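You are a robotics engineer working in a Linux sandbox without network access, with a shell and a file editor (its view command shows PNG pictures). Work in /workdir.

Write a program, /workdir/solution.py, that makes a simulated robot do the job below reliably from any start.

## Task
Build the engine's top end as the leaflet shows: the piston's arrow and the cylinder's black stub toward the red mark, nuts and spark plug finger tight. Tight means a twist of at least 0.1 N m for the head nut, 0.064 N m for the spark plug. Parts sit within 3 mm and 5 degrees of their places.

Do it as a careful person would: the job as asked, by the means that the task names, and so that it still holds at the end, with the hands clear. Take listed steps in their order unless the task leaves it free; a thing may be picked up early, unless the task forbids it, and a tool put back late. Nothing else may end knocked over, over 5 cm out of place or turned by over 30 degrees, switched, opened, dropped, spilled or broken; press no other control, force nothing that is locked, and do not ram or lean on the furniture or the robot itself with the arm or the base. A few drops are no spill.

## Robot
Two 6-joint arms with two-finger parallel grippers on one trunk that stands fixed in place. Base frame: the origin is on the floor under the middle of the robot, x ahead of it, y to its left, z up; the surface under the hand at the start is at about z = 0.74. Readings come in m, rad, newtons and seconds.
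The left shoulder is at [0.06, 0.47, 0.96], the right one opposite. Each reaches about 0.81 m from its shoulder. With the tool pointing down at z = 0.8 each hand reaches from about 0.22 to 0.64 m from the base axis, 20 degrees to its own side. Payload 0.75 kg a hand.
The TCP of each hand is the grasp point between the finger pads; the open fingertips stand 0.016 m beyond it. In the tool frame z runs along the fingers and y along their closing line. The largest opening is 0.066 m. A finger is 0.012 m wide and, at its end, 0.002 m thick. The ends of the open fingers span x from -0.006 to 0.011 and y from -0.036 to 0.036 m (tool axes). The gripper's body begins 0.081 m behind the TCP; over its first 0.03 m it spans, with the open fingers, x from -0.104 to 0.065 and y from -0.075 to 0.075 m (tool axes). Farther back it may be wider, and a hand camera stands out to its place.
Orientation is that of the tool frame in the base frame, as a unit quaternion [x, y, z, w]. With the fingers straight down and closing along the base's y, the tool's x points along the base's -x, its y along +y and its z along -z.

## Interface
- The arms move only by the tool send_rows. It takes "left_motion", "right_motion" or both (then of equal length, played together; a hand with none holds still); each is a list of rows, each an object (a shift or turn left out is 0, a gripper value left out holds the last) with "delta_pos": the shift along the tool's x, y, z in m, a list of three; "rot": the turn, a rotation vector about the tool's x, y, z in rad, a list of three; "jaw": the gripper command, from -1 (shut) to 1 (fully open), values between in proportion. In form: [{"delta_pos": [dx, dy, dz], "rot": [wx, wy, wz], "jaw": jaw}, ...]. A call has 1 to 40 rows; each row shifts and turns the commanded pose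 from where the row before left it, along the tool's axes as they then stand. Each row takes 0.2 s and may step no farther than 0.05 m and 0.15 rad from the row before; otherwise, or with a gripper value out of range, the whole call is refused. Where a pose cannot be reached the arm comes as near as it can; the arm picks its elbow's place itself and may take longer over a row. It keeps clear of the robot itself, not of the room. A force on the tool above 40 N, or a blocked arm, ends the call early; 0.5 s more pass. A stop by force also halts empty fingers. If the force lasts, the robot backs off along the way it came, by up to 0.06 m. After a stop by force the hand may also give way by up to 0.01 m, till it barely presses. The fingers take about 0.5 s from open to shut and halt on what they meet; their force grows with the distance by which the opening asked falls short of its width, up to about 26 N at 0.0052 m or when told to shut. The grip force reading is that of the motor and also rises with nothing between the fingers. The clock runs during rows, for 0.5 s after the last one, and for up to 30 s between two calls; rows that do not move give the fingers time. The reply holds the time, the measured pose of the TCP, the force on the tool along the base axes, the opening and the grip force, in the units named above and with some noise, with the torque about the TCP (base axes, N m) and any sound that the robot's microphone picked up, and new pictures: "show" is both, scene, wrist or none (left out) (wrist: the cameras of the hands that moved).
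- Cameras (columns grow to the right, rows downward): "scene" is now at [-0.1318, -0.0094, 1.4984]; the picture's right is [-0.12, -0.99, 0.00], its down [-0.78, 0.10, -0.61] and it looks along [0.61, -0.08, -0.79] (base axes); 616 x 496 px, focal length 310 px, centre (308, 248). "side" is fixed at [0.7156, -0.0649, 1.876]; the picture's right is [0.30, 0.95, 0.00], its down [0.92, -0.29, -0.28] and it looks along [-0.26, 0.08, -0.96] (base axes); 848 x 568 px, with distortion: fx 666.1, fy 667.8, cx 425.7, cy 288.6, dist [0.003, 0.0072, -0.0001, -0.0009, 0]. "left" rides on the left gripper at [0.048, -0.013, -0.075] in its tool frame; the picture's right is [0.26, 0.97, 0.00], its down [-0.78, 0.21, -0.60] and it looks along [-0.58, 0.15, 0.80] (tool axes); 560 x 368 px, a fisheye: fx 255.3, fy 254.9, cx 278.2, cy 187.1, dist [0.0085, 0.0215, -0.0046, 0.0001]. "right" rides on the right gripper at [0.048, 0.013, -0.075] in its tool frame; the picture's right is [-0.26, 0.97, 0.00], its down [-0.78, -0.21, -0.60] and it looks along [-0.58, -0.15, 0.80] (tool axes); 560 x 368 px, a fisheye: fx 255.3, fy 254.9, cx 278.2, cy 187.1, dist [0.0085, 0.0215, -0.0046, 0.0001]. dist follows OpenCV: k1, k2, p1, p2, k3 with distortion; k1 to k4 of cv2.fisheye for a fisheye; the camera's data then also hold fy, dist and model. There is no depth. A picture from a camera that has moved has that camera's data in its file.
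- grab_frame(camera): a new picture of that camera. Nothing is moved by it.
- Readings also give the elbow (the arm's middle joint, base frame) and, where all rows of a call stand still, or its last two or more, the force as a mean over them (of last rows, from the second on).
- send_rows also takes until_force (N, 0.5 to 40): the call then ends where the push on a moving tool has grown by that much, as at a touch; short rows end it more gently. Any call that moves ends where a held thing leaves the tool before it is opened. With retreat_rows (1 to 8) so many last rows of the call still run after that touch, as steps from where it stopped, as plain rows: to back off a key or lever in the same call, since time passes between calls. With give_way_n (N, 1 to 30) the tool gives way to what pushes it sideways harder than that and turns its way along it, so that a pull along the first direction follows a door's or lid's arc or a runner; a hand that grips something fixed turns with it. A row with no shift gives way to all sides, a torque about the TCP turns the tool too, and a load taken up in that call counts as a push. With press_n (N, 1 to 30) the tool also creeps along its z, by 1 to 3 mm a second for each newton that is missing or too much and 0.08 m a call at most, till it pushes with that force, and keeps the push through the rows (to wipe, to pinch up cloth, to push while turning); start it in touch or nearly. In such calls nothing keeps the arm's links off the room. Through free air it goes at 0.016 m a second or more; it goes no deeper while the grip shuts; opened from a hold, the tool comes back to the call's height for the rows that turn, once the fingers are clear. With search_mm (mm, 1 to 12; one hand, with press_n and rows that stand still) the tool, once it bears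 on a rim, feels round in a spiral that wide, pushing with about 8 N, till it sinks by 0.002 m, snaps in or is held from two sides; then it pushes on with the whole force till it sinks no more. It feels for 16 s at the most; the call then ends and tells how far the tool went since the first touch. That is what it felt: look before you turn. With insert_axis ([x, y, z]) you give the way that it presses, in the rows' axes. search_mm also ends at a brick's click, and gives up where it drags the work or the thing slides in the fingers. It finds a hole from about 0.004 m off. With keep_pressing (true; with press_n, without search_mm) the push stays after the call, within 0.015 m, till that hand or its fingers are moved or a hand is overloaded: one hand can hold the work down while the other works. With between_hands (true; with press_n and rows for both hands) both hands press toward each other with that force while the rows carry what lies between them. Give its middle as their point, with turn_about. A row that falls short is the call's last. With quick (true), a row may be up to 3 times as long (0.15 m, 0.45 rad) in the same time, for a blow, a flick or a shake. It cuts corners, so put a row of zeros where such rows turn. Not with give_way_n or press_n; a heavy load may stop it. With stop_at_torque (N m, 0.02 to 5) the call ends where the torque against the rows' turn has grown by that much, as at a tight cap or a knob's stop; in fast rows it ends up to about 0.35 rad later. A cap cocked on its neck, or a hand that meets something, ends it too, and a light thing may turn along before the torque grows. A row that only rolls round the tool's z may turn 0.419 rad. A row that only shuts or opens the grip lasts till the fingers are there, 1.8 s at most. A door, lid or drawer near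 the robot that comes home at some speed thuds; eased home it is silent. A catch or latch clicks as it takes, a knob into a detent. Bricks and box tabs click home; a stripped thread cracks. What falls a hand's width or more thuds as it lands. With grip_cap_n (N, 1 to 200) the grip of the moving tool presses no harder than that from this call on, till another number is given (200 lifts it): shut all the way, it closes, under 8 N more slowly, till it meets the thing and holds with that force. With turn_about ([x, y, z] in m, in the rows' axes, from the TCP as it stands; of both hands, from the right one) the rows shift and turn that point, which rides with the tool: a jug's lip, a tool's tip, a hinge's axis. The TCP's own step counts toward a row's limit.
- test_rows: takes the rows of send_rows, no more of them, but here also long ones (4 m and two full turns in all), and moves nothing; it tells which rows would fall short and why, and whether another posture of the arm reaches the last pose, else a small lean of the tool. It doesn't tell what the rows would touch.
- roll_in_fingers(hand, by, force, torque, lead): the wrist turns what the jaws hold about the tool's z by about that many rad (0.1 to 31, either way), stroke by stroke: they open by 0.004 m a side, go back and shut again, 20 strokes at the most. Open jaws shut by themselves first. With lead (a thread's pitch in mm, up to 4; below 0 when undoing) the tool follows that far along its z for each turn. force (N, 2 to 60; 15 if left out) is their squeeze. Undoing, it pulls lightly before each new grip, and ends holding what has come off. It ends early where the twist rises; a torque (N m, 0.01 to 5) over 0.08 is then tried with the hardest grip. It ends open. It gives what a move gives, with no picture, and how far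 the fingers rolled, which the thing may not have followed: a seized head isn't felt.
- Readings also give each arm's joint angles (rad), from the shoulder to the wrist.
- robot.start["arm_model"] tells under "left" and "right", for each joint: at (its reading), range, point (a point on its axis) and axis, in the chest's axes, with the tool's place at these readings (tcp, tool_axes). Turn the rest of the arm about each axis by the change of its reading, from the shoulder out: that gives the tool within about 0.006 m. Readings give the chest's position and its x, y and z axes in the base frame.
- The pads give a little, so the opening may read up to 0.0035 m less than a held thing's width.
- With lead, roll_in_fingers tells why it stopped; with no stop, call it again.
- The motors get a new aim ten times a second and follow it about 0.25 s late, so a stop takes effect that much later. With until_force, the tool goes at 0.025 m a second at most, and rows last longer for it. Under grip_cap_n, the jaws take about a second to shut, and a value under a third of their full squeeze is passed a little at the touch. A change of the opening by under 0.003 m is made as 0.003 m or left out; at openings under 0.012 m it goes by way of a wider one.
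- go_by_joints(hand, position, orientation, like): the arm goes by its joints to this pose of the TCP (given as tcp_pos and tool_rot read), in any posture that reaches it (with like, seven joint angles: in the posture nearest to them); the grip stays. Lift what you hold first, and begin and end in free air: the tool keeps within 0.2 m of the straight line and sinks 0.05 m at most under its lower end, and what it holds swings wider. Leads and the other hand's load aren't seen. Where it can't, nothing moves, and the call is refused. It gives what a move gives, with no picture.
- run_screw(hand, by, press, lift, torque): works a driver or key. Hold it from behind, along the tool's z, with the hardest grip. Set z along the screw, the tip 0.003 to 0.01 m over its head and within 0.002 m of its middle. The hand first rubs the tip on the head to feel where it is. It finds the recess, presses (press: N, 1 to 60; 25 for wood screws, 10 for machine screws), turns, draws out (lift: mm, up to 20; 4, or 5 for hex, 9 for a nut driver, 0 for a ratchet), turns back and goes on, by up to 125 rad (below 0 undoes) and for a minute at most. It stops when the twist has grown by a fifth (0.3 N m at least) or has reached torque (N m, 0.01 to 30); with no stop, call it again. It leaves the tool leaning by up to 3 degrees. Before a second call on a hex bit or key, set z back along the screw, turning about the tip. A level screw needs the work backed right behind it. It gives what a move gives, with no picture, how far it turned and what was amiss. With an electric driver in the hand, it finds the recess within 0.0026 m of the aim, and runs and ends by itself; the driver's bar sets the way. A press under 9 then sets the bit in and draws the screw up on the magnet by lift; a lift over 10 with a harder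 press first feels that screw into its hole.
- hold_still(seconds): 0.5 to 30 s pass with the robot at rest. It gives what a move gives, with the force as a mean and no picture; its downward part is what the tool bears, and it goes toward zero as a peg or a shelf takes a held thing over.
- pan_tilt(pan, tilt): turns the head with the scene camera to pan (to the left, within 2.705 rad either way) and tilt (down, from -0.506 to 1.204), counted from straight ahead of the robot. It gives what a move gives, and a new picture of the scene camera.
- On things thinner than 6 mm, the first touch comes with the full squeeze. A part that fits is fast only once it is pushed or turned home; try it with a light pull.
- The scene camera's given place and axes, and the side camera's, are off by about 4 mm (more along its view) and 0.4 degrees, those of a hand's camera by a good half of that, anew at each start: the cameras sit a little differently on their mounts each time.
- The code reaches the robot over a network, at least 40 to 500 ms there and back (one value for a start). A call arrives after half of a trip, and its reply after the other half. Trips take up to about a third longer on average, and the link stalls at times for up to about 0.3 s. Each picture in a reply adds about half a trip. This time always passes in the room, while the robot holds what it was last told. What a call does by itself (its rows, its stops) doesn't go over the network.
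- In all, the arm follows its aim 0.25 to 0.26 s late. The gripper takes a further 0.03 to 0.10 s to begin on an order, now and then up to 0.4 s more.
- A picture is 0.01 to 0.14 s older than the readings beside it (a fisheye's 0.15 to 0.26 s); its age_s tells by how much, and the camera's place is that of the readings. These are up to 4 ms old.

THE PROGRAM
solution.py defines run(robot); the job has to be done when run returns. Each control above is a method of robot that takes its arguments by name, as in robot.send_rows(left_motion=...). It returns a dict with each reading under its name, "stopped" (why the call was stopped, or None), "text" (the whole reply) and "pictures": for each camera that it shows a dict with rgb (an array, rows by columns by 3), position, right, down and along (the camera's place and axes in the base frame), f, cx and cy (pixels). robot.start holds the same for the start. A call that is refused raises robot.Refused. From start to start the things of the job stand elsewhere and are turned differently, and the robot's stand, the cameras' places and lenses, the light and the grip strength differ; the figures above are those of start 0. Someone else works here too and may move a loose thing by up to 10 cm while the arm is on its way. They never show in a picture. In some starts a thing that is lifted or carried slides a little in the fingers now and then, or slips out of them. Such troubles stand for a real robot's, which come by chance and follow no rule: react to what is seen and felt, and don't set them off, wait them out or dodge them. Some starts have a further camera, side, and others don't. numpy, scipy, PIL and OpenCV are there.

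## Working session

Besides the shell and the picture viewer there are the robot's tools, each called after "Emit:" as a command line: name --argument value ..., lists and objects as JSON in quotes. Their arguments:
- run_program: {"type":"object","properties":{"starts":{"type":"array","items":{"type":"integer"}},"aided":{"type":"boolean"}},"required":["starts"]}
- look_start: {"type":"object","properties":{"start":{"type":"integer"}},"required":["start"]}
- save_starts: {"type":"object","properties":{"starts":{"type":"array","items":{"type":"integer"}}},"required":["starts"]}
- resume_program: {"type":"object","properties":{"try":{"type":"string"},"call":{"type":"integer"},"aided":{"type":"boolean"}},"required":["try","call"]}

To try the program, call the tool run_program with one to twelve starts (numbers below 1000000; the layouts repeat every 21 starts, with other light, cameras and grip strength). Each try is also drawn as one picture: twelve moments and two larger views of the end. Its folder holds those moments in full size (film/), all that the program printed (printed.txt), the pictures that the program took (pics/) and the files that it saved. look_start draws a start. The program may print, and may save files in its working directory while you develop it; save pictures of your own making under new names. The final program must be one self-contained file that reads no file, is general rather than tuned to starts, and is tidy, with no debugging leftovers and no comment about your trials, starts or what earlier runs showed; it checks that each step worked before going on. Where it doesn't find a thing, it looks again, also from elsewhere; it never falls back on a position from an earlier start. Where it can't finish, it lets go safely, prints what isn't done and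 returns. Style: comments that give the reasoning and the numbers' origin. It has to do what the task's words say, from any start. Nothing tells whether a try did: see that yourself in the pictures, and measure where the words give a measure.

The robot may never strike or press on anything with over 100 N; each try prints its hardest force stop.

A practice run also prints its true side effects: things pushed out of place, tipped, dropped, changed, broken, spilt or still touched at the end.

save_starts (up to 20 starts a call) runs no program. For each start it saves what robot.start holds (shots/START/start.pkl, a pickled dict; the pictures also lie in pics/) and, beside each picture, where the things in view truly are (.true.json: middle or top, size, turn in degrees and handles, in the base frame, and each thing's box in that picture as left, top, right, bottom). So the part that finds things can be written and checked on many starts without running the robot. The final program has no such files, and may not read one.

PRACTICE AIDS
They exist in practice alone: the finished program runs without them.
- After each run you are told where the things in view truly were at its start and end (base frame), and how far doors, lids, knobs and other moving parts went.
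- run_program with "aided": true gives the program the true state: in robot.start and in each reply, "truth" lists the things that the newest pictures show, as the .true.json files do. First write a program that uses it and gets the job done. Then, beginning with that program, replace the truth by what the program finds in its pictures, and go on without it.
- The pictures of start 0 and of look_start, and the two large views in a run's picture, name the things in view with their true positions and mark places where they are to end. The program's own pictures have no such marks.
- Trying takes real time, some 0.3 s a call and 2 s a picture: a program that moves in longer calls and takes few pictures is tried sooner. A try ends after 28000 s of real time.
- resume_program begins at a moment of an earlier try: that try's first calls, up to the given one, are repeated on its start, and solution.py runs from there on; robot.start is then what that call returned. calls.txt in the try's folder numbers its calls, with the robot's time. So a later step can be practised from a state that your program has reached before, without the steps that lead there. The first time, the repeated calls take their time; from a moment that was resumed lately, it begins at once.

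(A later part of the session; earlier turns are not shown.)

```bash
cd /workdir; cat src/a_geom.py src/b_shape.py src/c_view.py
```

```text
from contextlib import contextmanager
from functools import lru_cache

import cv2
import numpy as np
from scipy.sparse.csgraph import dijkstra
from scipy.spatial.transform import Rotation

MM = 1e-3
DEG = np.pi / 180
X, Y, Z = np.eye(3)


# ----------------------------------------------------------------------------------------------
# Poses are 4 x 4 matrices.  A small change of pose is a six-vector (shift, turn) in the pose's
# own axes, and the doubt about a pose is the covariance of such a vector.
# ----------------------------------------------------------------------------------------------

def turn(v):
    return Rotation.from_rotvec(v).as_matrix()


def turn_of(R):
    return Rotation.from_matrix(R).as_rotvec()


def skew(v):
    return np.array([[0, -v[2], v[1]], [v[2], 0, -v[0]], [-v[1], v[0], 0]])


def about(axis, angle):
    """The turn by an angle, or the turns by many, about a unit axis."""
    angle, K = np.asarray(angle, float)[..., None, None], skew(axis)
    return np.eye(3) + np.sin(angle) * K + (1 - np.cos(angle)) * (K @ K)


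def rx(angle):
    return about(X, angle)


def ry(angle):
    return about(Y, angle)


def rz(angle):
    return about(Z, angle)


def pose(p=(0, 0, 0), R=np.eye(3)):
    T = np.zeros(np.broadcast_shapes(np.shape(p)[:-1], R.shape[:-2]) + (4, 4))
    T[..., :3, :3], T[..., :3, 3], T[..., 3, 3] = R, p, 1
    return T


def inv(T):
    back = T[..., :3, :3].swapaxes(-1, -2)
    return pose(-(back @ T[..., :3, 3:])[..., 0], back)


def carry(T, points):
    if T.ndim == 2:
        return np.asarray(points) @ T[:3, :3].T + T[:3, 3]
    return points @ T[:, :3, :3].swapaxes(1, 2) + T[:, None, :3, 3]


def shifted(T, by):
    return pose(T[..., :3, 3] + by, T[..., :3, :3])


def nudged(T, change):
    return T @ pose(change[:3], turn(change[3:]))


def change_between(A, B):
    D = inv(A) @ B
    return np.r_[D[:3, 3], turn_of(D[:3, :3])]


def adjoint(T):
    """Takes a small change given in the axes of T to the axes in which T itself is given."""
    A = np.zeros((6, 6))
    A[:3, :3] = A[3:, 3:] = T[:3, :3]
    A[:3, 3:] = skew(T[:3, 3]) @ T[:3, :3]
    return A


def doubt(mm, deg):
    return np.diag(np.r_[np.ones(3) * mm * MM, np.ones(3) * deg * DEG] ** 2)


def doubt_at(cov, T):
    """The doubt that a pose passes on to the frame T which rides on it."""
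    A = adjoint(inv(T))
    return A @ cov @ A.T


def between(A, B, share):
    """The pose that lies this share of the way from A to B."""
    step = turn_of(A[:3, :3].T @ B[:3, :3])
    return pose(A[:3, 3] + share * (B[:3, 3] - A[:3, 3]), A[:3, :3] @ turn(share * step))


def unit(v):
    return v / (np.linalg.norm(v, axis=-1, keepdims=True) + 1e-12)


def norm(v):
    return float(np.linalg.norm(v))


def angle_between(a, b):
    return float(np.arccos(np.clip(unit(a) @ unit(b), -1, 1)))


def wrap(a, period=2 * np.pi):
    return (a + period / 2) % period - period / 2


def heading(v):
    return float(np.arctan2(v[1], v[0]))


def swing(a, b):
    """The least turn that takes direction a to direction b."""
    return turn(unit(np.cross(a, b)) * angle_between(a, b))


# ----------------------------------------------------------------------------------------------
# Shapes: unions of convex prisms, with lines drawn on their faces.  Sizes are given in mm.
# ----------------------------------------------------------------------------------------------

def ring(d, n=40, at=(0, 0), phase=0.0):
    a = phase + np.arange(n) * 2 * np.pi / n
    return np.c_[np.cos(a), np.sin(a)] * d / 2 + at


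def hexagon(flats):
    """Corners on the x axis, so two of the flats face along y."""
    return ring(flats / np.cos(np.pi / 6), 6)


def box(lx, ly, r=0.0, at=(0, 0)):
    signs = np.array([[1, 1], [-1, 1], [-1, -1], [1, -1]])
    arcs = []
    for k, s in enumerate(signs):
        a = (k + np.linspace(0, 1, 7 if r else 1)) * np.pi / 2
        arcs.append(s * [lx / 2 - r, ly / 2 - r] + r * np.c_[np.cos(a), np.sin(a)])
    return np.vstack(arcs) + at


ALONG_X = pose(R=ry(np.pi / 2))
ALONG_Y = pose(R=rx(-np.pi / 2))


class Shape:
    """Holds points along all edges, each with its direction and the normals of its two faces."""

    def __init__(self):
        self.pieces, self.solids = [], []

    def _line(self, a, b, face_a, face_b, frame, solid, smooth=False, dark=0):
        n = max(1, round(norm(b - a) / 0.7))
        R = frame[:3, :3]
        points = (a + (b - a) * ((np.arange(n) + 0.5) / n)[:, None]) @ R.T + frame[:3, 3]
        same = np.r_[R @ (b - a) / n * MM, R @ face_a, R @ face_b, solid, smooth, dark]
        self.pieces.append(np.c_[points * MM, np.tile(same, (n, 1))])

    def block(self, low, top, frame=np.eye(4), edges='tbs', dark=0):
        """A convex solid between two loops of corners.  `edges` names those to look for: top,
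        bottom, sides, and with 'o' only where they are the solid's outline."""
        middle = np.vstack([low, top]).mean(0)

        def outward(normals, anchors):
            return unit(normals) * np.sign((normals * (anchors - middle)).sum(-1, keepdims=True))

        sides = outward(np.cross(np.roll(low, -1, 0) - low, top - low), low)
        caps = [outward(np.cross(v, np.roll(v, -1, 0)).sum(0), v[0]) for v in (top, low)]
        me = len(self.solids)
        for level, cap, letter in zip((top, low), caps, 'tb'):
            if letter in edges:
                for a, b, side in zip(level, np.roll(level, -1, 0), sides):
                    self._line(a, b, cap, side, frame, me, 'o' in edges, dark * (letter == 't'))
        if 's' in edges:
            for a, b, left, right in zip(low, top, np.roll(sides, 1, 0), sides):
                self._line(a, b, left, right, frame, me, 'o' in edges or left @ right > 0.8)
        few = slice(None, None, len(low) // 12 if len(low) > 30 else 1)
        normals = np.vstack([sides[few], *caps]) @ frame[:3, :3].T
        anchors = carry(frame, np.vstack([low[few], top[:1], low[:1]])) * MM
        corners = carry(frame, np.vstack([low[few], top[few]])) * MM
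        self.solids.append((normals, (normals * anchors).sum(1), corners))
        return self

    def prism(self, outline, z0, z1, frame=np.eye(4), edges='tbs', taper=1.0, dark=0):
        """An outline drawn out from z0 to z1; `taper` scales its top end."""
        middle = outline.mean(0)
        low = np.c_[outline, np.full(len(outline), z0)]
        top = np.c_[middle + (outline - middle) * taper, np.full(len(outline), z1)]
        return self.block(low, top, frame, edges, dark)

    def mark(self, outline, z, frame=np.eye(4), dark=1):
        """A hole's rim or a drawing on the last prism; dark: 1 if darker inside, -1 if lighter."""
        points = np.c_[outline, np.full(len(outline), z)]
        for a, b in zip(points, np.roll(points, -1, 0)):
            self._line(a, b, Z, Z, frame, len(self.solids) - 1, dark=dark)
        return self

    def ribs(self, outline, heights):
        """Lines round the last prism; they run together from above, so they count as facing down."""
        for a, b in zip(outline, np.roll(outline, -1, 0)):
            face = 0.8 * unit(np.cross(np.r_[b - a, 0], Z)) - 0.6 * Z
            for z in heights:
                self._line(np.r_[a, z], np.r_[b, z], face, face, np.eye(4), len(self.solids) - 1)
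        return self

    def done(self):
        rows = np.vstack([np.zeros((0, 15)), *self.pieces])
        self.point, self.step = rows[:, 0:3], rows[:, 3:6]
        self.face_a, self.face_b = rows[:, 6:9], rows[:, 9:12]
        self.solid, self.smooth, self.dark = rows[:, 12].astype(int), rows[:, 13] > 0, rows[:, 14]
        self.corners = np.vstack([c for _, _, c in self.solids])
        self.low, self.high = self.corners.min(0), self.corners.max(0)
        self.middle, self.radius = (self.low + self.high) / 2, norm(self.high - self.low) / 2
        return self

    def hides(self, eye, points, grow, own=None):
        """Which points lie behind or in the shape (grown by `grow`), seen from `eye`."""
        hidden = np.zeros(len(points), bool)
        rays = points - eye
        for k, (normals, offsets, _) in enumerate(self.solids):
            rate = rays @ normals.T
            rate[np.abs(rate) < 1e-12] = 1e-12
            t = (offsets + grow - normals @ eye) / rate
            enter = np.where(rate < 0, t, 0.0).max(1)
            leave = np.where(rate > 0, t, 1.0).min(1)
            hit = (enter < leave) & (enter > 0)         # a camera isn't hidden by its own housing
            hidden |= hit if own is None else hit & (own != k)
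        return hidden

    def distance(self, points, limit):
        """Distance of points from the shape, up to a limit.  It comes out too small beside the
        shape's edges, which errs to safety."""
        found = np.full(len(points), limit)
        for normals, offsets, corners in self.solids:
            from_box = np.maximum(corners.min(0) - points, points - corners.max(0)).max(1)
            near = np.flatnonzero(from_box < found)
            from_faces = (points[near] @ normals.T - offsets).max(1)
            found[near] = np.minimum(found[near], np.maximum(from_faces, from_box[near]))
        return found

# ----------------------------------------------------------------------------------------------
# Pictures, and the fitting of a shape's edges to them.  Poses here are in the camera's frame.
# ----------------------------------------------------------------------------------------------

EDGE_CONTRAST = 5.0     # grey levels per pixel at which an edge counts half; grain stays below 2
DIRECTIONS = 8


def sample(image, uv):
    uv = uv.astype(np.float32)
    flat = uv.reshape(-1, uv.shape[-2], 2)
    out = cv2.remap(image, flat[..., 0], flat[..., 1], cv2.INTER_LINEAR)
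    return out.reshape(uv.shape[:-1] + image.shape[2:])


def grown(mask, pixels):
    return cv2.dilate(mask.astype(np.uint8), np.ones((2 * pixels + 1,) * 2)) > 0


class View:
    def __init__(self, picture):
        self.rgb = np.asarray(picture['rgb'], np.uint8)
        u, _, vt = np.linalg.svd(np.array([picture[k] for k in ('right', 'down', 'along')]).T)
        self.told = pose(picture['position'], u @ vt)
        self.T = self.told
        self.f = np.array([picture['f'], picture.get('fy', picture['f'])], float)
        self.c = np.array([picture['cx'], picture['cy']], float) - 0.5
        self.fisheye = picture.get('model') == 'fisheye'
        self.k = np.asarray(picture['dist'], float)[:4] if self.fisheye else np.zeros(4)
        self.height, self.width = self.rgb.shape[:2]
        self.soft = cv2.GaussianBlur(self.rgb.astype(np.float32), (0, 0), 0.6)
        # Brass is as bright as the table but holds less blue, so yellowness is a fourth channel.
        green, blue = self.soft[..., 1], self.soft[..., 2]
        self.yellow = (green - blue) / (green + blue + 30)
        channels = np.dstack([self.soft, 300 * cv2.GaussianBlur(self.yellow, (0, 0), 0.5)]) * 1.1
        self.gx = cv2.Scharr(channels, -1, 1, 0, scale=1 / 32)
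        self.gy = cv2.Scharr(channels, -1, 0, 1, scale=1 / 32)
        self.clear = np.zeros((self.height, self.width), np.uint8)
        self.clear[3:-3, 3:-3] = 1
        if self.fisheye:
            # The lens blacks out the corners, from about 1.1 rad off its axis.
            v, u = np.mgrid[:self.height, :self.width]
            self.clear[np.hypot(u - self.c[0], v - self.c[1]) > 1.06 * self.f[0]] = 0
        self.covers = []
        self._maps = {}

    def _bend(self, angle):
        a2, k = angle * angle, self.k
        return 1 + a2 * (k[0] + a2 * (k[1] + a2 * (k[2] + a2 * k[3])))

    def pixel(self, points):
        if not self.fisheye:
            return points[..., :2] / np.maximum(points[..., 2:], 1e-3) * self.f + self.c
        r = np.hypot(points[..., 0], points[..., 1]) + 1e-12
        angle = np.minimum(np.arctan2(r, points[..., 2]), 1.6)
        return points[..., :2] * (angle * self._bend(angle) / r)[..., None] * self.f + self.c

    def ray(self, uv):
        xy = (np.asarray(uv, float) - self.c) / self.f
        if not self.fisheye:
            return unit(np.concatenate([xy, np.ones_like(xy[..., :1])], -1))
        r = np.linalg.norm(xy, axis=-1, keepdims=True) + 1e-12
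        angle = r
        for _ in range(6):
            angle = r / self._bend(angle)
        return np.concatenate([xy * np.sin(angle) / r, np.cos(angle)], -1)

    def project(self, points):
        """Pixels of points of the base frame."""
        return self.pixel(carry(inv(self.T), points))

    def on_level(self, uv, z):
        """Where the rays of these pixels meet the height z."""
        rays = self.ray(uv) @ self.T[:3, :3].T
        reach = (z - self.T[2, 3]) / np.minimum(rays[..., 2], -1e-3)
        return self.T[:3, 3] + rays * reach[..., None]

    def shows(self, uv):
        u = np.clip(np.rint(uv[..., 0]).astype(int), 0, self.width - 1)
        v = np.clip(np.rint(uv[..., 1]).astype(int), 0, self.height - 1)
        return self.clear[v, u] > 0

    def sees(self, points, margin=0.0):
        """Which points are in the picture, and not behind one of its covers."""
        seen = self.shows(self.pixel(points))
        for shape, T in self.covers:
            seen &= ~shape.hides(inv(T)[:3, 3], carry(inv(T), points), margin)
        return seen

    def covered(self, covers, margin, level=-1.0):
        """The pixels within a margin of these shapes, as far as they stand above a height."""
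        v, u = np.mgrid[1.5:self.height:4, 1.5:self.width:4]
        ends = carry(inv(self.T), self.on_level(np.c_[u.ravel(), v.ravel()], level))
        mask = np.zeros(u.size, np.uint8)
        for shape, T in covers:
            middle = carry(T, shape.middle)
            near = (unit(ends) @ middle) ** 2 > middle @ middle - shape.radius ** 2
            mask[near] |= shape.hides(inv(T)[:3, 3], carry(inv(T), ends[near]), 0.0)
        return grown(cv2.resize(mask.reshape(u.shape), (self.width, self.height),
                                interpolation=cv2.INTER_NEAREST), margin)

    def outline(self, shape, T):
        """The pixels that a small shape fills."""
        mask = np.zeros((self.height, self.width), np.uint8)
        for _, _, corners in shape.solids:
            cv2.fillConvexPoly(mask, cv2.convexHull(np.rint(self.pixel(carry(T, corners))).astype(np.int32)), 1)
        return mask > 0

    def blank(self, mask):
        self.clear[mask] = 0

    def keep_covers_near(self, middle, radius):
        """Forgets the covers that can't hide anything of this ball."""
        def near(shape, T):
            centre = carry(T, shape.middle)
            share = np.clip(centre @ middle / (middle @ middle), 0, 1)
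            return norm(centre - share * middle) < shape.radius + radius * share + 0.01
        self.covers = [cover for cover in self.covers if near(*cover)]

    def edges(self, shape, T, spacing=3.0):
        """The shape's edge points in sight: their numbers, pixels and normals in the picture."""
        eye = inv(T)[:3, 3]
        to_eye = unit(eye - shape.point)
        a, b = (to_eye * shape.face_a).sum(1), (to_eye * shape.face_b).sum(1)
        i = np.flatnonzero(np.where(shape.smooth, a * b < 0, np.maximum(a, b) > 0.08))
        uv = self.pixel(carry(T, shape.point[i]))
        along = self.pixel(carry(T, shape.point[i] + shape.step[i])) - uv
        length = np.linalg.norm(along, axis=1)
        keep = (np.diff(np.cumsum(length) // spacing, prepend=-1) > 0) & self.shows(uv)
        i, uv, along = i[keep], uv[keep], unit(along[keep])
        keep = ~shape.hides(eye, shape.point[i], -0.15 * MM, shape.solid[i]) & self.sees(carry(T, shape.point[i]))
        # An outline runs anticlockwise, so on a face in sight this normal points out of it.
        return i[keep], uv[keep], np.c_[-along[keep, 1], along[keep, 0]]

    def strength(self, uv, normal, dark):
        """How strong an edge with this normal is at these pixels (one row for each normal)."""
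        gx, gy = sample(self.gx, uv), sample(self.gy, uv)
        nx, ny = normal[:, 0, None, None], normal[:, 1, None, None]
        across, along = gx * nx + gy * ny, gy * nx - gx * ny
        power = np.sqrt((across ** 2).mean(-1)) - 0.7 * np.sqrt((along ** 2).mean(-1))
        wrong_way = across[..., :3].sum(-1) * dark[:, None] < 0
        return np.maximum(power, 0) * np.where(wrong_way, 0.25, 1.0)

    def direction_maps(self, spread):
        """For each of eight normals: how good an edge lies within `spread` pixels (0 to 1)."""
        if spread not in self._maps:
            xx, yy = (self.gx ** 2).mean(2), (self.gy ** 2).mean(2)
            xy = (self.gx * self.gy).mean(2)
            maps = []
            for a in np.arange(DIRECTIONS) * np.pi / DIRECTIONS:
                c, s = np.cos(a), np.sin(a)
                across = np.maximum(c * c * xx + 2 * c * s * xy + s * s * yy, 0)
                power = np.sqrt(across) - 1.2 * np.sqrt(np.maximum(xx + yy - across, 0))
                power = np.maximum(power, 0) ** 2
                good = (power / (power + EDGE_CONTRAST ** 2)).astype(np.float32)
                if spread:
                    good = cv2.dilate(good, np.ones((2 * spread + 1,) * 2, np.uint8))
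                good = cv2.GaussianBlur(good, (0, 0), 0.5 + spread / 2)
                maps.append(np.where(self.clear > 0, good, 0.25))
            self._maps[spread] = np.array(maps, np.float32)
        return self._maps[spread]

    def scan(self, shape, guesses, reach, spread=1, points=160):
        """Slides each guessed pose over the picture by up to `reach` pixels; the best come first."""
        maps = self.direction_maps(spread)
        line = np.arange(-(reach // (spread + 1)), reach // (spread + 1) + 1) * (spread + 1)
        du, dv = (g.ravel().astype(int) for g in np.meshgrid(line, line))
        found = []
        for T in guesses:
            _, uv, normal = self.edges(shape, T, 2.0)
            if len(uv) < 8:
                continue
            few = slice(None, None, len(uv) // points + 1)
            uv, normal = np.rint(uv[few]).astype(int), normal[few]
            k = np.rint(np.arctan2(normal[:, 1], normal[:, 0]) / np.pi * DIRECTIONS).astype(int)
            score = maps[(k % DIRECTIONS)[:, None], np.clip(uv[:, 1:] + dv, 0, self.height - 1),
                         np.clip(uv[:, :1] + du, 0, self.width - 1)].mean(0)
            best = np.argmax(score)
            middle = uv.mean(0)
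            R = swing(self.ray(middle), self.ray(middle + [du[best], dv[best]]))
            found.append((float(score[best]), pose(R=R) @ T))
        return sorted(found, key=lambda f: -f[0])

    def match(self, shape, T, width, spacing=3.0):
        """For each edge point: where, along its normal, the picture's edge lies, and how surely.

        All edges within three widths are weighed by contrast and nearness, against a constant
        that stands for "no edge here"; so clutter and hidden stretches pull little.
        """
        i, uv, normal = self.edges(shape, T, spacing)
        if len(i) < 6:
            return None
        offsets = np.arange(-np.ceil(3 * width + 1), np.ceil(3 * width + 1) + 0.1, 1.0)
        grid = uv[:, None] + normal[:, None] * offsets[:, None]
        g = self.strength(grid, normal, shape.dark[i]) * self.shows(grid)
        before, peak, after = g[:, :-2], g[:, 1:-1], g[:, 2:]
        is_peak = (peak > before) & (peak >= after)
        at = offsets[1:-1] + 0.5 * (before - after) / np.minimum(before - 2 * peak + after, -1e-6)
        at = np.where(is_peak, at, 0.0)
        good = is_peak * peak ** 2 / (peak ** 2 + EDGE_CONTRAST ** 2)
        weight = good * np.exp(-0.5 * (at / width) ** 2)
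        total = weight.sum(1)
        return i, normal, (weight * at).sum(1) / (total + 1e-9), total / (total + 0.15), total

    def slopes(self, points, normal, T):
        """How far edge points move along their normals for each of the six changes of T."""
        q = carry(T, points)
        uv = self.pixel(q)
        J = np.stack([((self.pixel(q + 1e-5 * axis) - uv) * normal).sum(1) * 1e5
                      for axis in T[:3, :3].T], 1)
        return np.c_[J, np.cross(points, J)]

    def fit(self, shape, T, cov, prior=None, width=3.0):
        """Draws the pose T onto the picture's edges, held by `cov` to `prior` (or to T)."""
        prior = T if prior is None else prior
        hold = np.linalg.inv(cov)
        widths = [w for w in (5.0, 4.0, 3.0, 2.3, 1.7, 1.3, 1.0) if w <= width] + [0.8] * 3
        for w in widths:
            found = self.match(shape, T, w)
            if found is None:
                return Fit(prior, cov, 0.0, 0)
            i, normal, miss, weight, total = found
            J = self.slopes(shape.point[i], normal, T)
            # Neighbours along an edge share their error, so each counts as good to a pixel only.
            info = J.T @ (J * weight[:, None]) / max(w, 1.0) ** 2
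            pull = J.T @ (weight * miss) / max(w, 1.0) ** 2
            T = nudged(T, np.linalg.solve(info + hold, pull + hold @ change_between(T, prior)))
        return Fit(T, np.linalg.inv(info + hold), float(np.minimum(total, 1).mean()), len(i))


class Fit:
    """A fitted pose with its doubt; `score` is the share of its `count` edge points that match."""

    def __init__(self, T, cov, score, count):
        self.T, self.cov, self.score, self.count = T, cov, score, count
        self.surprise, self.surplus, self.good = 0.0, -1.0, False
```

```bash
cd /workdir; cat src/d_parts.py src/e_arm.py src/f_belief.py
```

```text
# ----------------------------------------------------------------------------------------------
# The work.  All sizes were measured in the hands' pictures, in mm.  The engine's frame stands on
# the table under the middle of its plate, with x toward the red mark.  A part's frame is that
# which it has on the engine, with the origin in the middle of its underside.
# ----------------------------------------------------------------------------------------------

TABLE = 0.74
PLATE, BOARD = 8.0, 10.0                    # thickness of the engine's plate and of a parts board
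DECK, EYE, STUD_TOP = 92.2, 125.3, 172.8    # heights of the deck, the rod's eye and the studs' ends
STUDS = [(26.0 * a, 20.5 * b) for a in (1, -1) for b in (1, -1)]
SHEET = 1.2                                 # thickness of a gasket
HEAD_TOP, BOSS = 15.2, 21.6                 # heights of the head's top face and of the plug's seat
PLUG_THREAD = 10.4                          # length of the plug's thread
GASKET_REST = (-60, -55)                    # where on its board a gasket lies, on two blocks
PIN_HOLE = 16.0                             # height of the pin's hole in the piston
OUTLINE = box(80, 58, 6.6)                  # shared by the deck, the gaskets, cylinder and head
UNDER, HALF_TURN = pose(R=rx(np.pi)), pose(R=rz(np.pi))
DOWN = np.diag([-1.0, 1, -1])               # the tool with its fingers down, closing along y


def pierced(shape, z, hole, dark):
    for stud in STUDS:
        shape.mark(ring(hole, 24, stud), z, dark=dark)
    return shape


def engine_shape():
    s = Shape().prism(box(190, 140), 0, PLATE, edges='tbo', dark=1)
    s.mark(np.array([[61.7, -22.9], [91, 0], [61.7, 22.9]]), 8.2, dark=0)
    for a, b in np.sign(STUDS):
        s.mark(ring(16.5, 24, (83 * a, 58 * b)), 9.3, dark=-1)
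    for a, b in np.sign(STUDS):
        s.prism(ring(12, 12, (83 * a, 58 * b)), PLATE, 15, edges='')
    s.prism(box(104, 46), PLATE, 22, edges='')
    s.prism(ring(80, 12), -29, 29, pose((0, 0, 48)) @ ALONG_Y, edges='')
    s.prism(ring(30, 12), -39, 39, pose((0, 0, 48)) @ ALONG_Y, edges='')
    s.prism(ring(13, 12), -54, 54, pose((0, 0, 48)) @ ALONG_Y, edges='')
    s.prism(box(80.4, 58.3, 6.8), 45, DECK, edges='t', dark=-1).mark(ring(36.3), DECK)
    for stud in STUDS:
        s.prism(ring(7.2, 32, stud), DECK, STUD_TOP - 2, edges='s')
        s.prism(ring(7.2, 32, stud), STUD_TOP - 2, STUD_TOP, edges='tso', taper=0.65)
    eye = pose((0, 0, EYE)) @ ALONG_Y
    s.prism(ring(17.2), -6, 6, eye).mark(ring(11.3), 6, eye, 0).mark(ring(11.3), 6, eye @ UNDER, 0)
    return s.prism(box(10.2, 5.8), DECK, EYE - 8, edges='s').done()


def gasket_shape(bore):
    s = Shape().prism(OUTLINE, 0, SHEET, edges='t').mark(ring(bore), SHEET, dark=0)
    return pierced(s, SHEET, 8.8, 0).done()


def piston_shape():
    s = Shape().prism(ring(35.4), 0, 31.6, edges='bs').mark(box(18.8, 12.9), 0, UNDER)
    for side in (ALONG_Y, inv(ALONG_Y)):
        s.mark(ring(10.4, 24), 17.3, pose((0, 0, PIN_HOLE)) @ side)
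    s.prism(ring(35.4), 31.6, 34, edges='tbs', taper=0.92)
    arrow = [(13, 0), (1.7, 8), (1.7, 2.5), (-11.4, 2.5), (-11.4, -2.5), (1.7, -2.5), (1.7, -8)]
    return s.mark(np.array(arrow), 34).done()


def pin_shape():
    """Unlike the other parts it has its origin in its middle, and its axis along x."""
    s = Shape().prism(ring(9.9, 32), -14.4, 14.4, ALONG_X, edges='s')
    for end in (ALONG_X, inv(ALONG_X)):
        s.prism(ring(9.9, 32), 14.4, 16, end, edges='tbso', taper=0.66).mark(ring(5.3, 24), 16, end)
    return s.done()


def cylinder_shape():
    s = pierced(Shape().prism(OUTLINE, 0, 54).mark(ring(35.5), 54), 54, 8.4, 1)
    return s.prism(ring(21, 24), 40, 50, pose((0, 0, 20.5)) @ ALONG_X, edges='ts').done()


def cylinder_walls():
    """The same with its bore, into which a finger may reach."""
    s = Shape()
    for side in (-1, 1):
        s.prism(box(22, 58, at=(29 * side, 0)), 0, 54).prism(box(80, 14, at=(0, 22 * side)), 0, 54)
    return s.done()


def head_shape():
    s = Shape().prism(OUTLINE, 0, HEAD_TOP).ribs(OUTLINE, (2.8, 6, 9, 12.4))
    pierced(s, HEAD_TOP, 8.8, 1).prism(ring(22.3), HEAD_TOP, BOSS).mark(ring(11), BOSS)
    for x in (-26, 26):
        for y in (-6.9, 0, 6.9):
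            s.prism(box(25.5, 1.1, at=(x, y)), HEAD_TOP, BOSS, edges='tso')
    return s.done()


def nut_shape():
    s = Shape().prism(ring(16.6, 32), 0, 1, edges='bso').mark(ring(7.8, 24), 0, UNDER)
    s.prism(ring(16.6, 32), 1, 3.2, edges='', taper=0.78).prism(hexagon(12.8), 2.9, 15.4)
    return s.prism(hexagon(12.8), 15.4, 16, edges='', taper=0.87).mark(hexagon(7.5), 16).done()


def plug_shape():
    s = Shape().prism(ring(9.3, 24), 0, PLUG_THREAD, edges='bs')
    s.prism(ring(14.6, 24), PLUG_THREAD, 15.6, edges='bs').prism(hexagon(16), 15.6, 26.8)
    s.prism(ring(12.6, 24), 26.8, 42, edges='s', taper=0.93).prism(ring(10.8, 24), 42, 52.4, edges='ts')
    return s.prism(ring(3.9, 24), 52.4, 62, edges='tso').done()


def board_shape(rest, height):
    """A parts board with the two blocks under its gasket, and a rest for another part."""
    s = Shape().prism(box(230, 210), 0, BOARD, edges='t')
    for x in (-30, 30):
        s.prism(box(12, 36, at=np.add(GASKET_REST, (x, 0))), BOARD, 22, edges='')
    return s.prism(rest, BOARD, height, edges='').done()


def leaflet_shape():
    """An A3 sheet that leans back on a prop; x runs backward from the middle of its foot."""
    side = np.array([(-10, 0), (130, 275), (200, 0)])
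    s = Shape().block(*(np.insert(side, 1, y, axis=1) for y in (-215, 215)), edges='')
    return s.mark(box(297, 420, at=(148.5, 0)), 0.3, pose(R=ry(-63 * DEG)), dark=-1).done()


ENGINE, LEAFLET = engine_shape(), leaflet_shape()
PIN_BOARD = board_shape(box(16, 18.5, at=(60, -52)), 20.5)
PLUG_BOARD = board_shape(ring(22, 12, (60, 55)), 26)
PLUG_RING = Shape().prism(ring(22, 12, (60, 55)), BOARD, 26).done()


# The hand, in the tool's frame.  The fingers' inner faces lean, so that they pinch at their tips.
FINGER = np.array([[8.39, 16.46], [-1.54, 16.13], [-25.8, -51], [19.7, -41]])       # x and z
KNUCKLE = np.array([[19, -37], [-26, -45], [-28.5, -52], [-19, -80], [18, -80], [26, -52]])
TIP = np.array([3.4, 0, 16.3]) * MM
FULL_OPENING = 0.066


def finger_faces(z):
    """How far a finger's inner and outer face stand off the half opening, at this z."""
    return -0.035 + 0.101 * (17 - z), 1.42 + 0.446 * (17 - z)


@lru_cache(maxsize=32)
def hand_shape(opening_mm):
    s = Shape()
    for side in (-1, 1):
        for outline, faces, edges in ((FINGER, finger_faces(FINGER[:, 1]), 'tbso'),
                                      (KNUCKLE, np.outer([6.5, 26], np.ones(6)), '')):
            s.block(*(np.c_[outline[:, 0], side * (opening_mm / 2 + y), outline[:, 1]]
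                      for y in faces), edges=edges)
    s.prism(box(56, 150), -112, -81, edges='').prism(box(60, 64), -225, -112, edges='')
    s.prism(box(76, 46, at=(-66, 0)), -135, -81, edges='')
    return s.prism(box(30, 50, at=(50, 0)), -115, -81, edges='').done()


def hand_balls():
    """Balls (x, y, z, radius, finger) that fill the hand; finger is -1 or 1, and 0 for its body."""
    balls = []
    for z in (16, 14, 11.5, 8.5, 5, 1, -4, -10, -17, -25, -34):
        inner, outer = finger_faces(z)
        x0, x1 = (np.interp(-z, -FINGER[k, 1], FINGER[k, 0]) for k in ([1, 2], [0, 3]))
        r = (outer - inner) / 2
        row = [(x, inner + r, min(z, 16.3 - r), r) for x in np.linspace(x0 + r, x1 - r, 4 if z > 0 else 3)]
        row += [(x, inner, z, 0) for x in (x0, x1)]
        balls += [(x, side * y, z, r, side) for x, y, z, r in row for side in (-1, 1)]
    balls += [(x, side * 16, z, 12, side) for x in (-16, 0, 15) for z in (-49, -68) for side in (-1, 1)]
    balls += [(x, y, -97, 17, 0) for x in (-12, 12) for y in (-60, -36, -12, 12, 36, 60)]
    balls += [(x, y, -100, 19, 0) for x in (-87, -66) for y in (-8, 8)]
    balls += [(-80, 0, -120, 22, 0), (-45, 0, -118, 16, 0), (42, 0, -108, 16, 0)]
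    balls += [(53, y, -84, 14, 0) for y in (-13, 13)]
    balls += [(0, 0, z, 36, 0) for z in (-138, -168, -200)]
    return np.array(balls, float) * [MM, MM, MM, MM, 1]


HAND_BALLS = hand_balls()


def grips(points, azimuths, pitches, bite, width, cost=0.0):
    """Grips in a part's frame: fingers down on a point, pitched about their closing line, then
    turned about the part's z.  The fingertips go `bite` mm beyond the point."""
    pad = pose(bite * MM * Z - TIP)
    return [(pose(np.array(point) * MM, rz(a * DEG) @ ry(-p * DEG) @ DOWN) @ pad, width * MM, cost)
            for point in points for a in azimuths for p in pitches]


class Kind:
    """What is known of a kind of part: its shape and colour, the turns that leave it the same, the
    ways it may lie, its grips (tool pose, width between the fingers, and how poor a grip it is),
    the force to hold it with, and its weight as the shoulder's sag tells it, both in N."""

    def __init__(self, name, shape, colour, turns, rests, *grips, squeeze=200, weight=0.0, walls=None):
        self.name, self.shape, self.colour, self.walls = name, shape, colour, walls or shape
        self.squeeze, self.weight = squeeze, weight
        self.turns, self.rests = pose(R=turns), pose(R=np.vstack(rests)) @ pose(-shape.middle)
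        self.grips, self.widths, self.costs = map(np.array, zip(*sum(grips, [])))
        self.openings = np.minimum(self.widths + 0.014, FULL_OPENING)
        points = np.vstack([shape.corners, shape.point])
        self.skin = points[np.unique(np.rint(points / 0.012), axis=0, return_index=True)[1]]


def spun(step, span=360):
    return rz(np.arange(0, span, step) * DEG)


def lying(rolls):
    """On its side, with these turns about its own axis, and pointing any way."""
    return np.vstack(spun(12)[:, None] @ ry(np.pi / 2) @ rolls)


PITCHES, ALL_PITCHES = range(-35, 56, 5), range(-130, 131, 10)
SHEET_GRIPS = [grips([(x, 0, SHEET / 2)], (0, 180), PITCHES, 4, 58, (x / 20) ** 2) for x in (-24, -12, 0, 12, 24)]
# A gasket that has fallen flat is caught by the very ends of upright fingers, pressed on the top
# beside it.  That hold only does to carry it to an edge.
PINCH = 20.0
SHEET_GRIPS += [grips([(0, 0, 0)], (0, 180), [pitch], 0, 58, PINCH + abs(pitch)) for pitch in (-3, 0, 3, 6)]
BASE_GASKET = Kind('base gasket', gasket_shape(37.8), 'green', spun(180), [spun(6, 180)], *SHEET_GRIPS, squeeze=10)
HEAD_GASKET = Kind('head gasket', gasket_shape(36.5), 'copper', spun(180), [spun(6, 180)], *SHEET_GRIPS, squeeze=10)
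PISTON = Kind('piston', piston_shape(), 'grey', spun(360), [spun(12), lying(spun(45)), spun(12, 180) @ rx(np.pi)],
              grips([(0, 0, 28.5)], range(0, 360, 10), range(-20, 66, 5), 2.5, 35.4),
              grips([(0, 0, 7)], range(0, 360, 15), range(115, 236, 10), 2.5, 35.4, 3.5), weight=0.5)
PIN = Kind('pin', pin_shape(), 'grey', np.vstack(spun(180)[:, None] @ rx(np.arange(0, 360, 15) * DEG)),
           [spun(10, 180)], grips([(-11, 0, 0), (11, 0, 0)], (0, 180), range(-35, 66, 5), 2.5, 10))
CYLINDER = Kind('cylinder', cylinder_shape(), 'grey', spun(360), [spun(6)],
                grips([(0, 0, 45)], (0, 180), PITCHES, 10, 58),
                grips([(-28.9, 0, 55), (28.9, 0, 55)], (90, 270), range(-15, 51, 5), 8, 23, 3.0),
                weight=3.3, walls=cylinder_walls())
HEAD = Kind('head', head_shape(), 'grey', spun(180), [spun(6, 180)],
            *(grips([(x, 0, 11)], (0, 180), PITCHES, 3, 58, (x / 10) ** 2) for x in (-10, 0, 10)),
            *(grips([(0, 0, HEAD_TOP + 1.8 + 5 * abs(np.sin(p * DEG)))], range(0, 360, 10), [p], 0, 22.2, 3.0)
              for p in range(-60, 71, 5)), weight=1.3)
NUT = Kind('nut', nut_shape(), 'brass', spun(60), [spun(10, 60), lying(spun(30, 60)), spun(15, 60) @ rx(np.pi)],
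           grips([(0, 0, 11)], range(0, 360, 60), ALL_PITCHES, 2, 13),
           grips([(0, 0, 10)], range(30, 360, 60), ALL_PITCHES, 2, 15, 2.0))
PLUG = Kind('plug', plug_shape(), 'grey', spun(60), [lying(spun(30, 60))],
            grips([(0, 0, 22)], range(0, 360, 60), ALL_PITCHES, 2.5, 16),
            grips([(0, 0, 35)], range(0, 360, 15), range(-110, 111, 10), 3, 12.2, 0.5))
GASKETS = (BASE_GASKET, HEAD_GASKET)
PARTS = [CYLINDER, HEAD, BASE_GASKET, HEAD_GASKET, PISTON, PLUG, PIN] + [NUT] * len(STUDS)

# ----------------------------------------------------------------------------------------------
# The arms' geometry, from robot.start["arm_model"].  Joints: waist, shoulder, elbow, forearm roll,
# wrist pitch and wrist roll; the left arm's readings are mirrored to match the right's.
# ----------------------------------------------------------------------------------------------

SHOULDER = {'left': np.array([0.06, 0.47, 0.96]), 'right': np.array([0.06, -0.47, 0.96])}
MIRROR = {'left': np.array([-1, 1, 1, -1, 1, -1]), 'right': np.ones(6)}
UPPER_ARM, KINK = np.hypot(0.3, 0.05955), np.arctan2(0.05955, 0.3)
FOREARM, WRIST_TO_TCP = 0.3, 0.1997


def links(side, q):
    """Poses of the upper arm (at the shoulder), forearm (at the elbow) and tool, for any many q."""
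    q = np.moveaxis(q, -1, 0)
    upper, fore = rz(q[0]) @ ry(q[1] + KINK), rz(q[0]) @ ry(q[1] + q[2])
    elbow = SHOULDER[side] + upper[..., 2] * UPPER_ARM
    R = fore @ rz(q[3]) @ ry(q[4]) @ rz(q[5])
    tcp = elbow + fore[..., 2] * FOREARM + R[..., 2] * WRIST_TO_TCP
    return pose(SHOULDER[side], upper), pose(elbow, fore), pose(tcp, R)


def tool_pose(side, q):
    return links(side, q)[2]


def joint_slopes(side, q, point=None):
    """How a point on the tool shifts, and the tool turns, for each joint (6 x 6, base axes)."""
    upper, fore, tool = links(side, q)
    wrist = tool[:3, 3] - tool[:3, 2] * WRIST_TO_TCP
    axes = np.array([Z, upper[:3, 1], upper[:3, 1], fore[:3, 2],
                     fore[:3, :3] @ rz(q[3]) @ Y, tool[:3, 2]])
    origins = np.array([upper[:3, 3], upper[:3, 3], fore[:3, 3], wrist, wrist, wrist])
    return np.c_[np.cross(axes, (tool[:3, 3] if point is None else point) - origins), axes].T


def joints_for(side, T):
    """Joint angles for tool poses; out of reach the elbow is straight."""
    w = T[..., :3, 3] - T[..., :3, 2] * WRIST_TO_TCP - SHOULDER[side]
    cosine = ((w * w).sum(-1) - UPPER_ARM ** 2 - FOREARM ** 2) / (2 * UPPER_ARM * FOREARM)
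    bend = np.arccos(np.clip(cosine, -1, 1))
    waist = np.arctan2(w[..., 1], w[..., 0])
    lean = (np.arctan2(np.hypot(w[..., 0], w[..., 1]), w[..., 2])
            - np.arctan2(FOREARM * np.sin(bend), UPPER_ARM + FOREARM * np.cos(bend)))
    M = (rz(waist) @ ry(lean + bend)).swapaxes(-1, -2) @ T[..., :3, :3]
    return np.stack([waist, lean - KINK, bend + KINK, np.arctan2(M[..., 1, 2], M[..., 0, 2]),
                     np.arccos(np.clip(M[..., 2, 2], -1, 1)), np.arctan2(M[..., 2, 1], -M[..., 2, 0])], -1)


def strain(q, weight=0.0):
    """What a posture costs: nothing in the middle of the joints' ranges, infinite beyond them.

    The elbow keeps 0.25 rad from straight, for the controller stops just short of that; the
    shoulder doesn't lean back to the stand; the wrist stays bent, for the controller can't take it
    through straight.  A stretched arm follows badly, and its friction reads as a large force, the
    more so under a weight.
    """
    room = np.stack([q[..., 2] - KINK - 0.25, 2.75 - q[..., 2], q[..., 1] + 0.4, 1.2 - q[..., 1],
                     2.9 - np.abs(q[..., 3]), 2.05 - q[..., 4], q[..., 4] - 0.2,
                     2.9 - np.abs(q[..., 5]), 1.75 - np.abs(q[..., 0])], -1)
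    cost = (np.maximum(1 - room / 0.4, 0) ** 2).sum(-1) + 0.05 * np.abs(q[..., 3]) ** 2
    cost += 3 * (np.maximum(1 - room[..., 0] / 0.8, 0) ** 2 + weight * np.maximum(1 - room[..., 0] / 0.55, 0) ** 2)
    return np.where(room.min(-1) < 0, np.inf, cost)


def gravity_torques(side, q, weight):
    """On each joint, N m; the links' masses are rough, for a fitted factor goes with them."""
    _, fore, tool = links(side, q)
    elbow, tcp = fore[:3, 3], tool[:3, 3]
    masses = [((SHOULDER[side] + elbow) / 2, 0.9, 2), (elbow + fore[:3, 2] * FOREARM / 2, 0.6, 3),
              (tcp - tool[:3, 2] * 0.12, 0.9, 6), (tcp + tool[:3, 2] * 0.02, weight / 9.81, 6)]
    return sum(-9.81 * kg * joint_slopes(side, q, point)[2] * (np.arange(6) < carried_by)
               for point, kg, carried_by in masses)

# ----------------------------------------------------------------------------------------------
# What is believed: one Kalman filter over the errors of the arms, the cameras' mounts and the
# poses of all things.  Each fit of a shape to a picture is a measurement of it, so that every
# look at the engine also tells more of where the hand truly is.
# ----------------------------------------------------------------------------------------------

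class Belief:
    def __init__(self):
        self.P, self.members = np.zeros((0, 0)), []

    def enrol(self, member, cov):
        member.slot = slice(len(self.P), len(self.P) + len(cov))
        self.P = np.pad(self.P, (0, len(cov)))
        self.members.append(member)
        self.forget(member, cov)

    def forget(self, member, cov):
        self.P[member.slot], self.P[:, member.slot] = 0, 0
        self.P[member.slot, member.slot] = cov

    @contextmanager
    def supposing(self):
        """What is taken in meanwhile is forgotten again."""
        P, states = self.P.copy(), [dict(vars(member)) for member in self.members]
        yield
        self.P = P
        for member, state in zip(self.members, states):
            vars(member).update(state)

    def relative(self, viewer, frame):
        """The pose of a frame as seen from another, and how it depends on the filter's state."""
        M = inv(viewer.T) @ frame.T
        return M, frame.slopes(len(self.P)) - adjoint(inv(M)) @ viewer.slopes(len(self.P))

    def doubt_between(self, viewer, frame):
        J = self.relative(viewer, frame)[1]
        return J @ self.P @ J.T

    def update(self, J, before, change, after):
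        """A measurement moved the quantity J x by `change`, and took its doubt from before to after."""
        gain = np.linalg.solve(before, J @ self.P).T
        self.P -= gain @ (before - after) @ gain.T
        self.P = (self.P + self.P.T) / 2
        step = gain @ change
        for member in self.members:
            member.absorb(step[member.slot])

    def tell(self, frame, rows, misses, sigmas):
        """Measures some components of a frame's change of pose directly."""
        J = np.asarray(rows) @ frame.slopes(len(self.P))
        own = J @ self.P @ J.T
        self.update(J, own + np.diag(np.square(sigmas)), np.asarray(misses), np.zeros_like(own))


class Frame:
    """A doubtful pose that stands in the room or rides on a parent frame."""

    def __init__(self, belief, local, cov, parent=None):
        self.belief, self.local, self.parent = belief, local, parent
        belief.enrol(self, cov)

    @property
    def T(self):
        return self.local if self.parent is None else self.parent.T @ self.local

    def slopes(self, size):
        J = np.zeros((6, size))
        if self.parent is not None:
            J = adjoint(inv(self.local)) @ self.parent.slopes(size)
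        J[:, self.slot] += np.eye(6)
        return J

    def absorb(self, change):
        self.local = nudged(self.local, change)

    def set(self, local, cov, parent=None):
        self.local, self.parent = local, parent
        self.belief.forget(self, cov)

    def loosen(self, cov):
        self.belief.P[self.slot, self.slot] += cov


class Thing(Frame):
    """`trust` rises with each sighting and falls with each miss; at 0 its place isn't known.  The
    longer it is looked for in vain, the more `grace` a sighting of it gets."""

    def __init__(self, belief, shape, kind=None):
        super().__init__(belief, np.eye(4), doubt(1, 1))
        self.shape, self.kind, self.trust, self.grace = shape, kind, 0, 0.0

    @property
    def middle(self):
        return carry(self.T, self.shape.middle)
```

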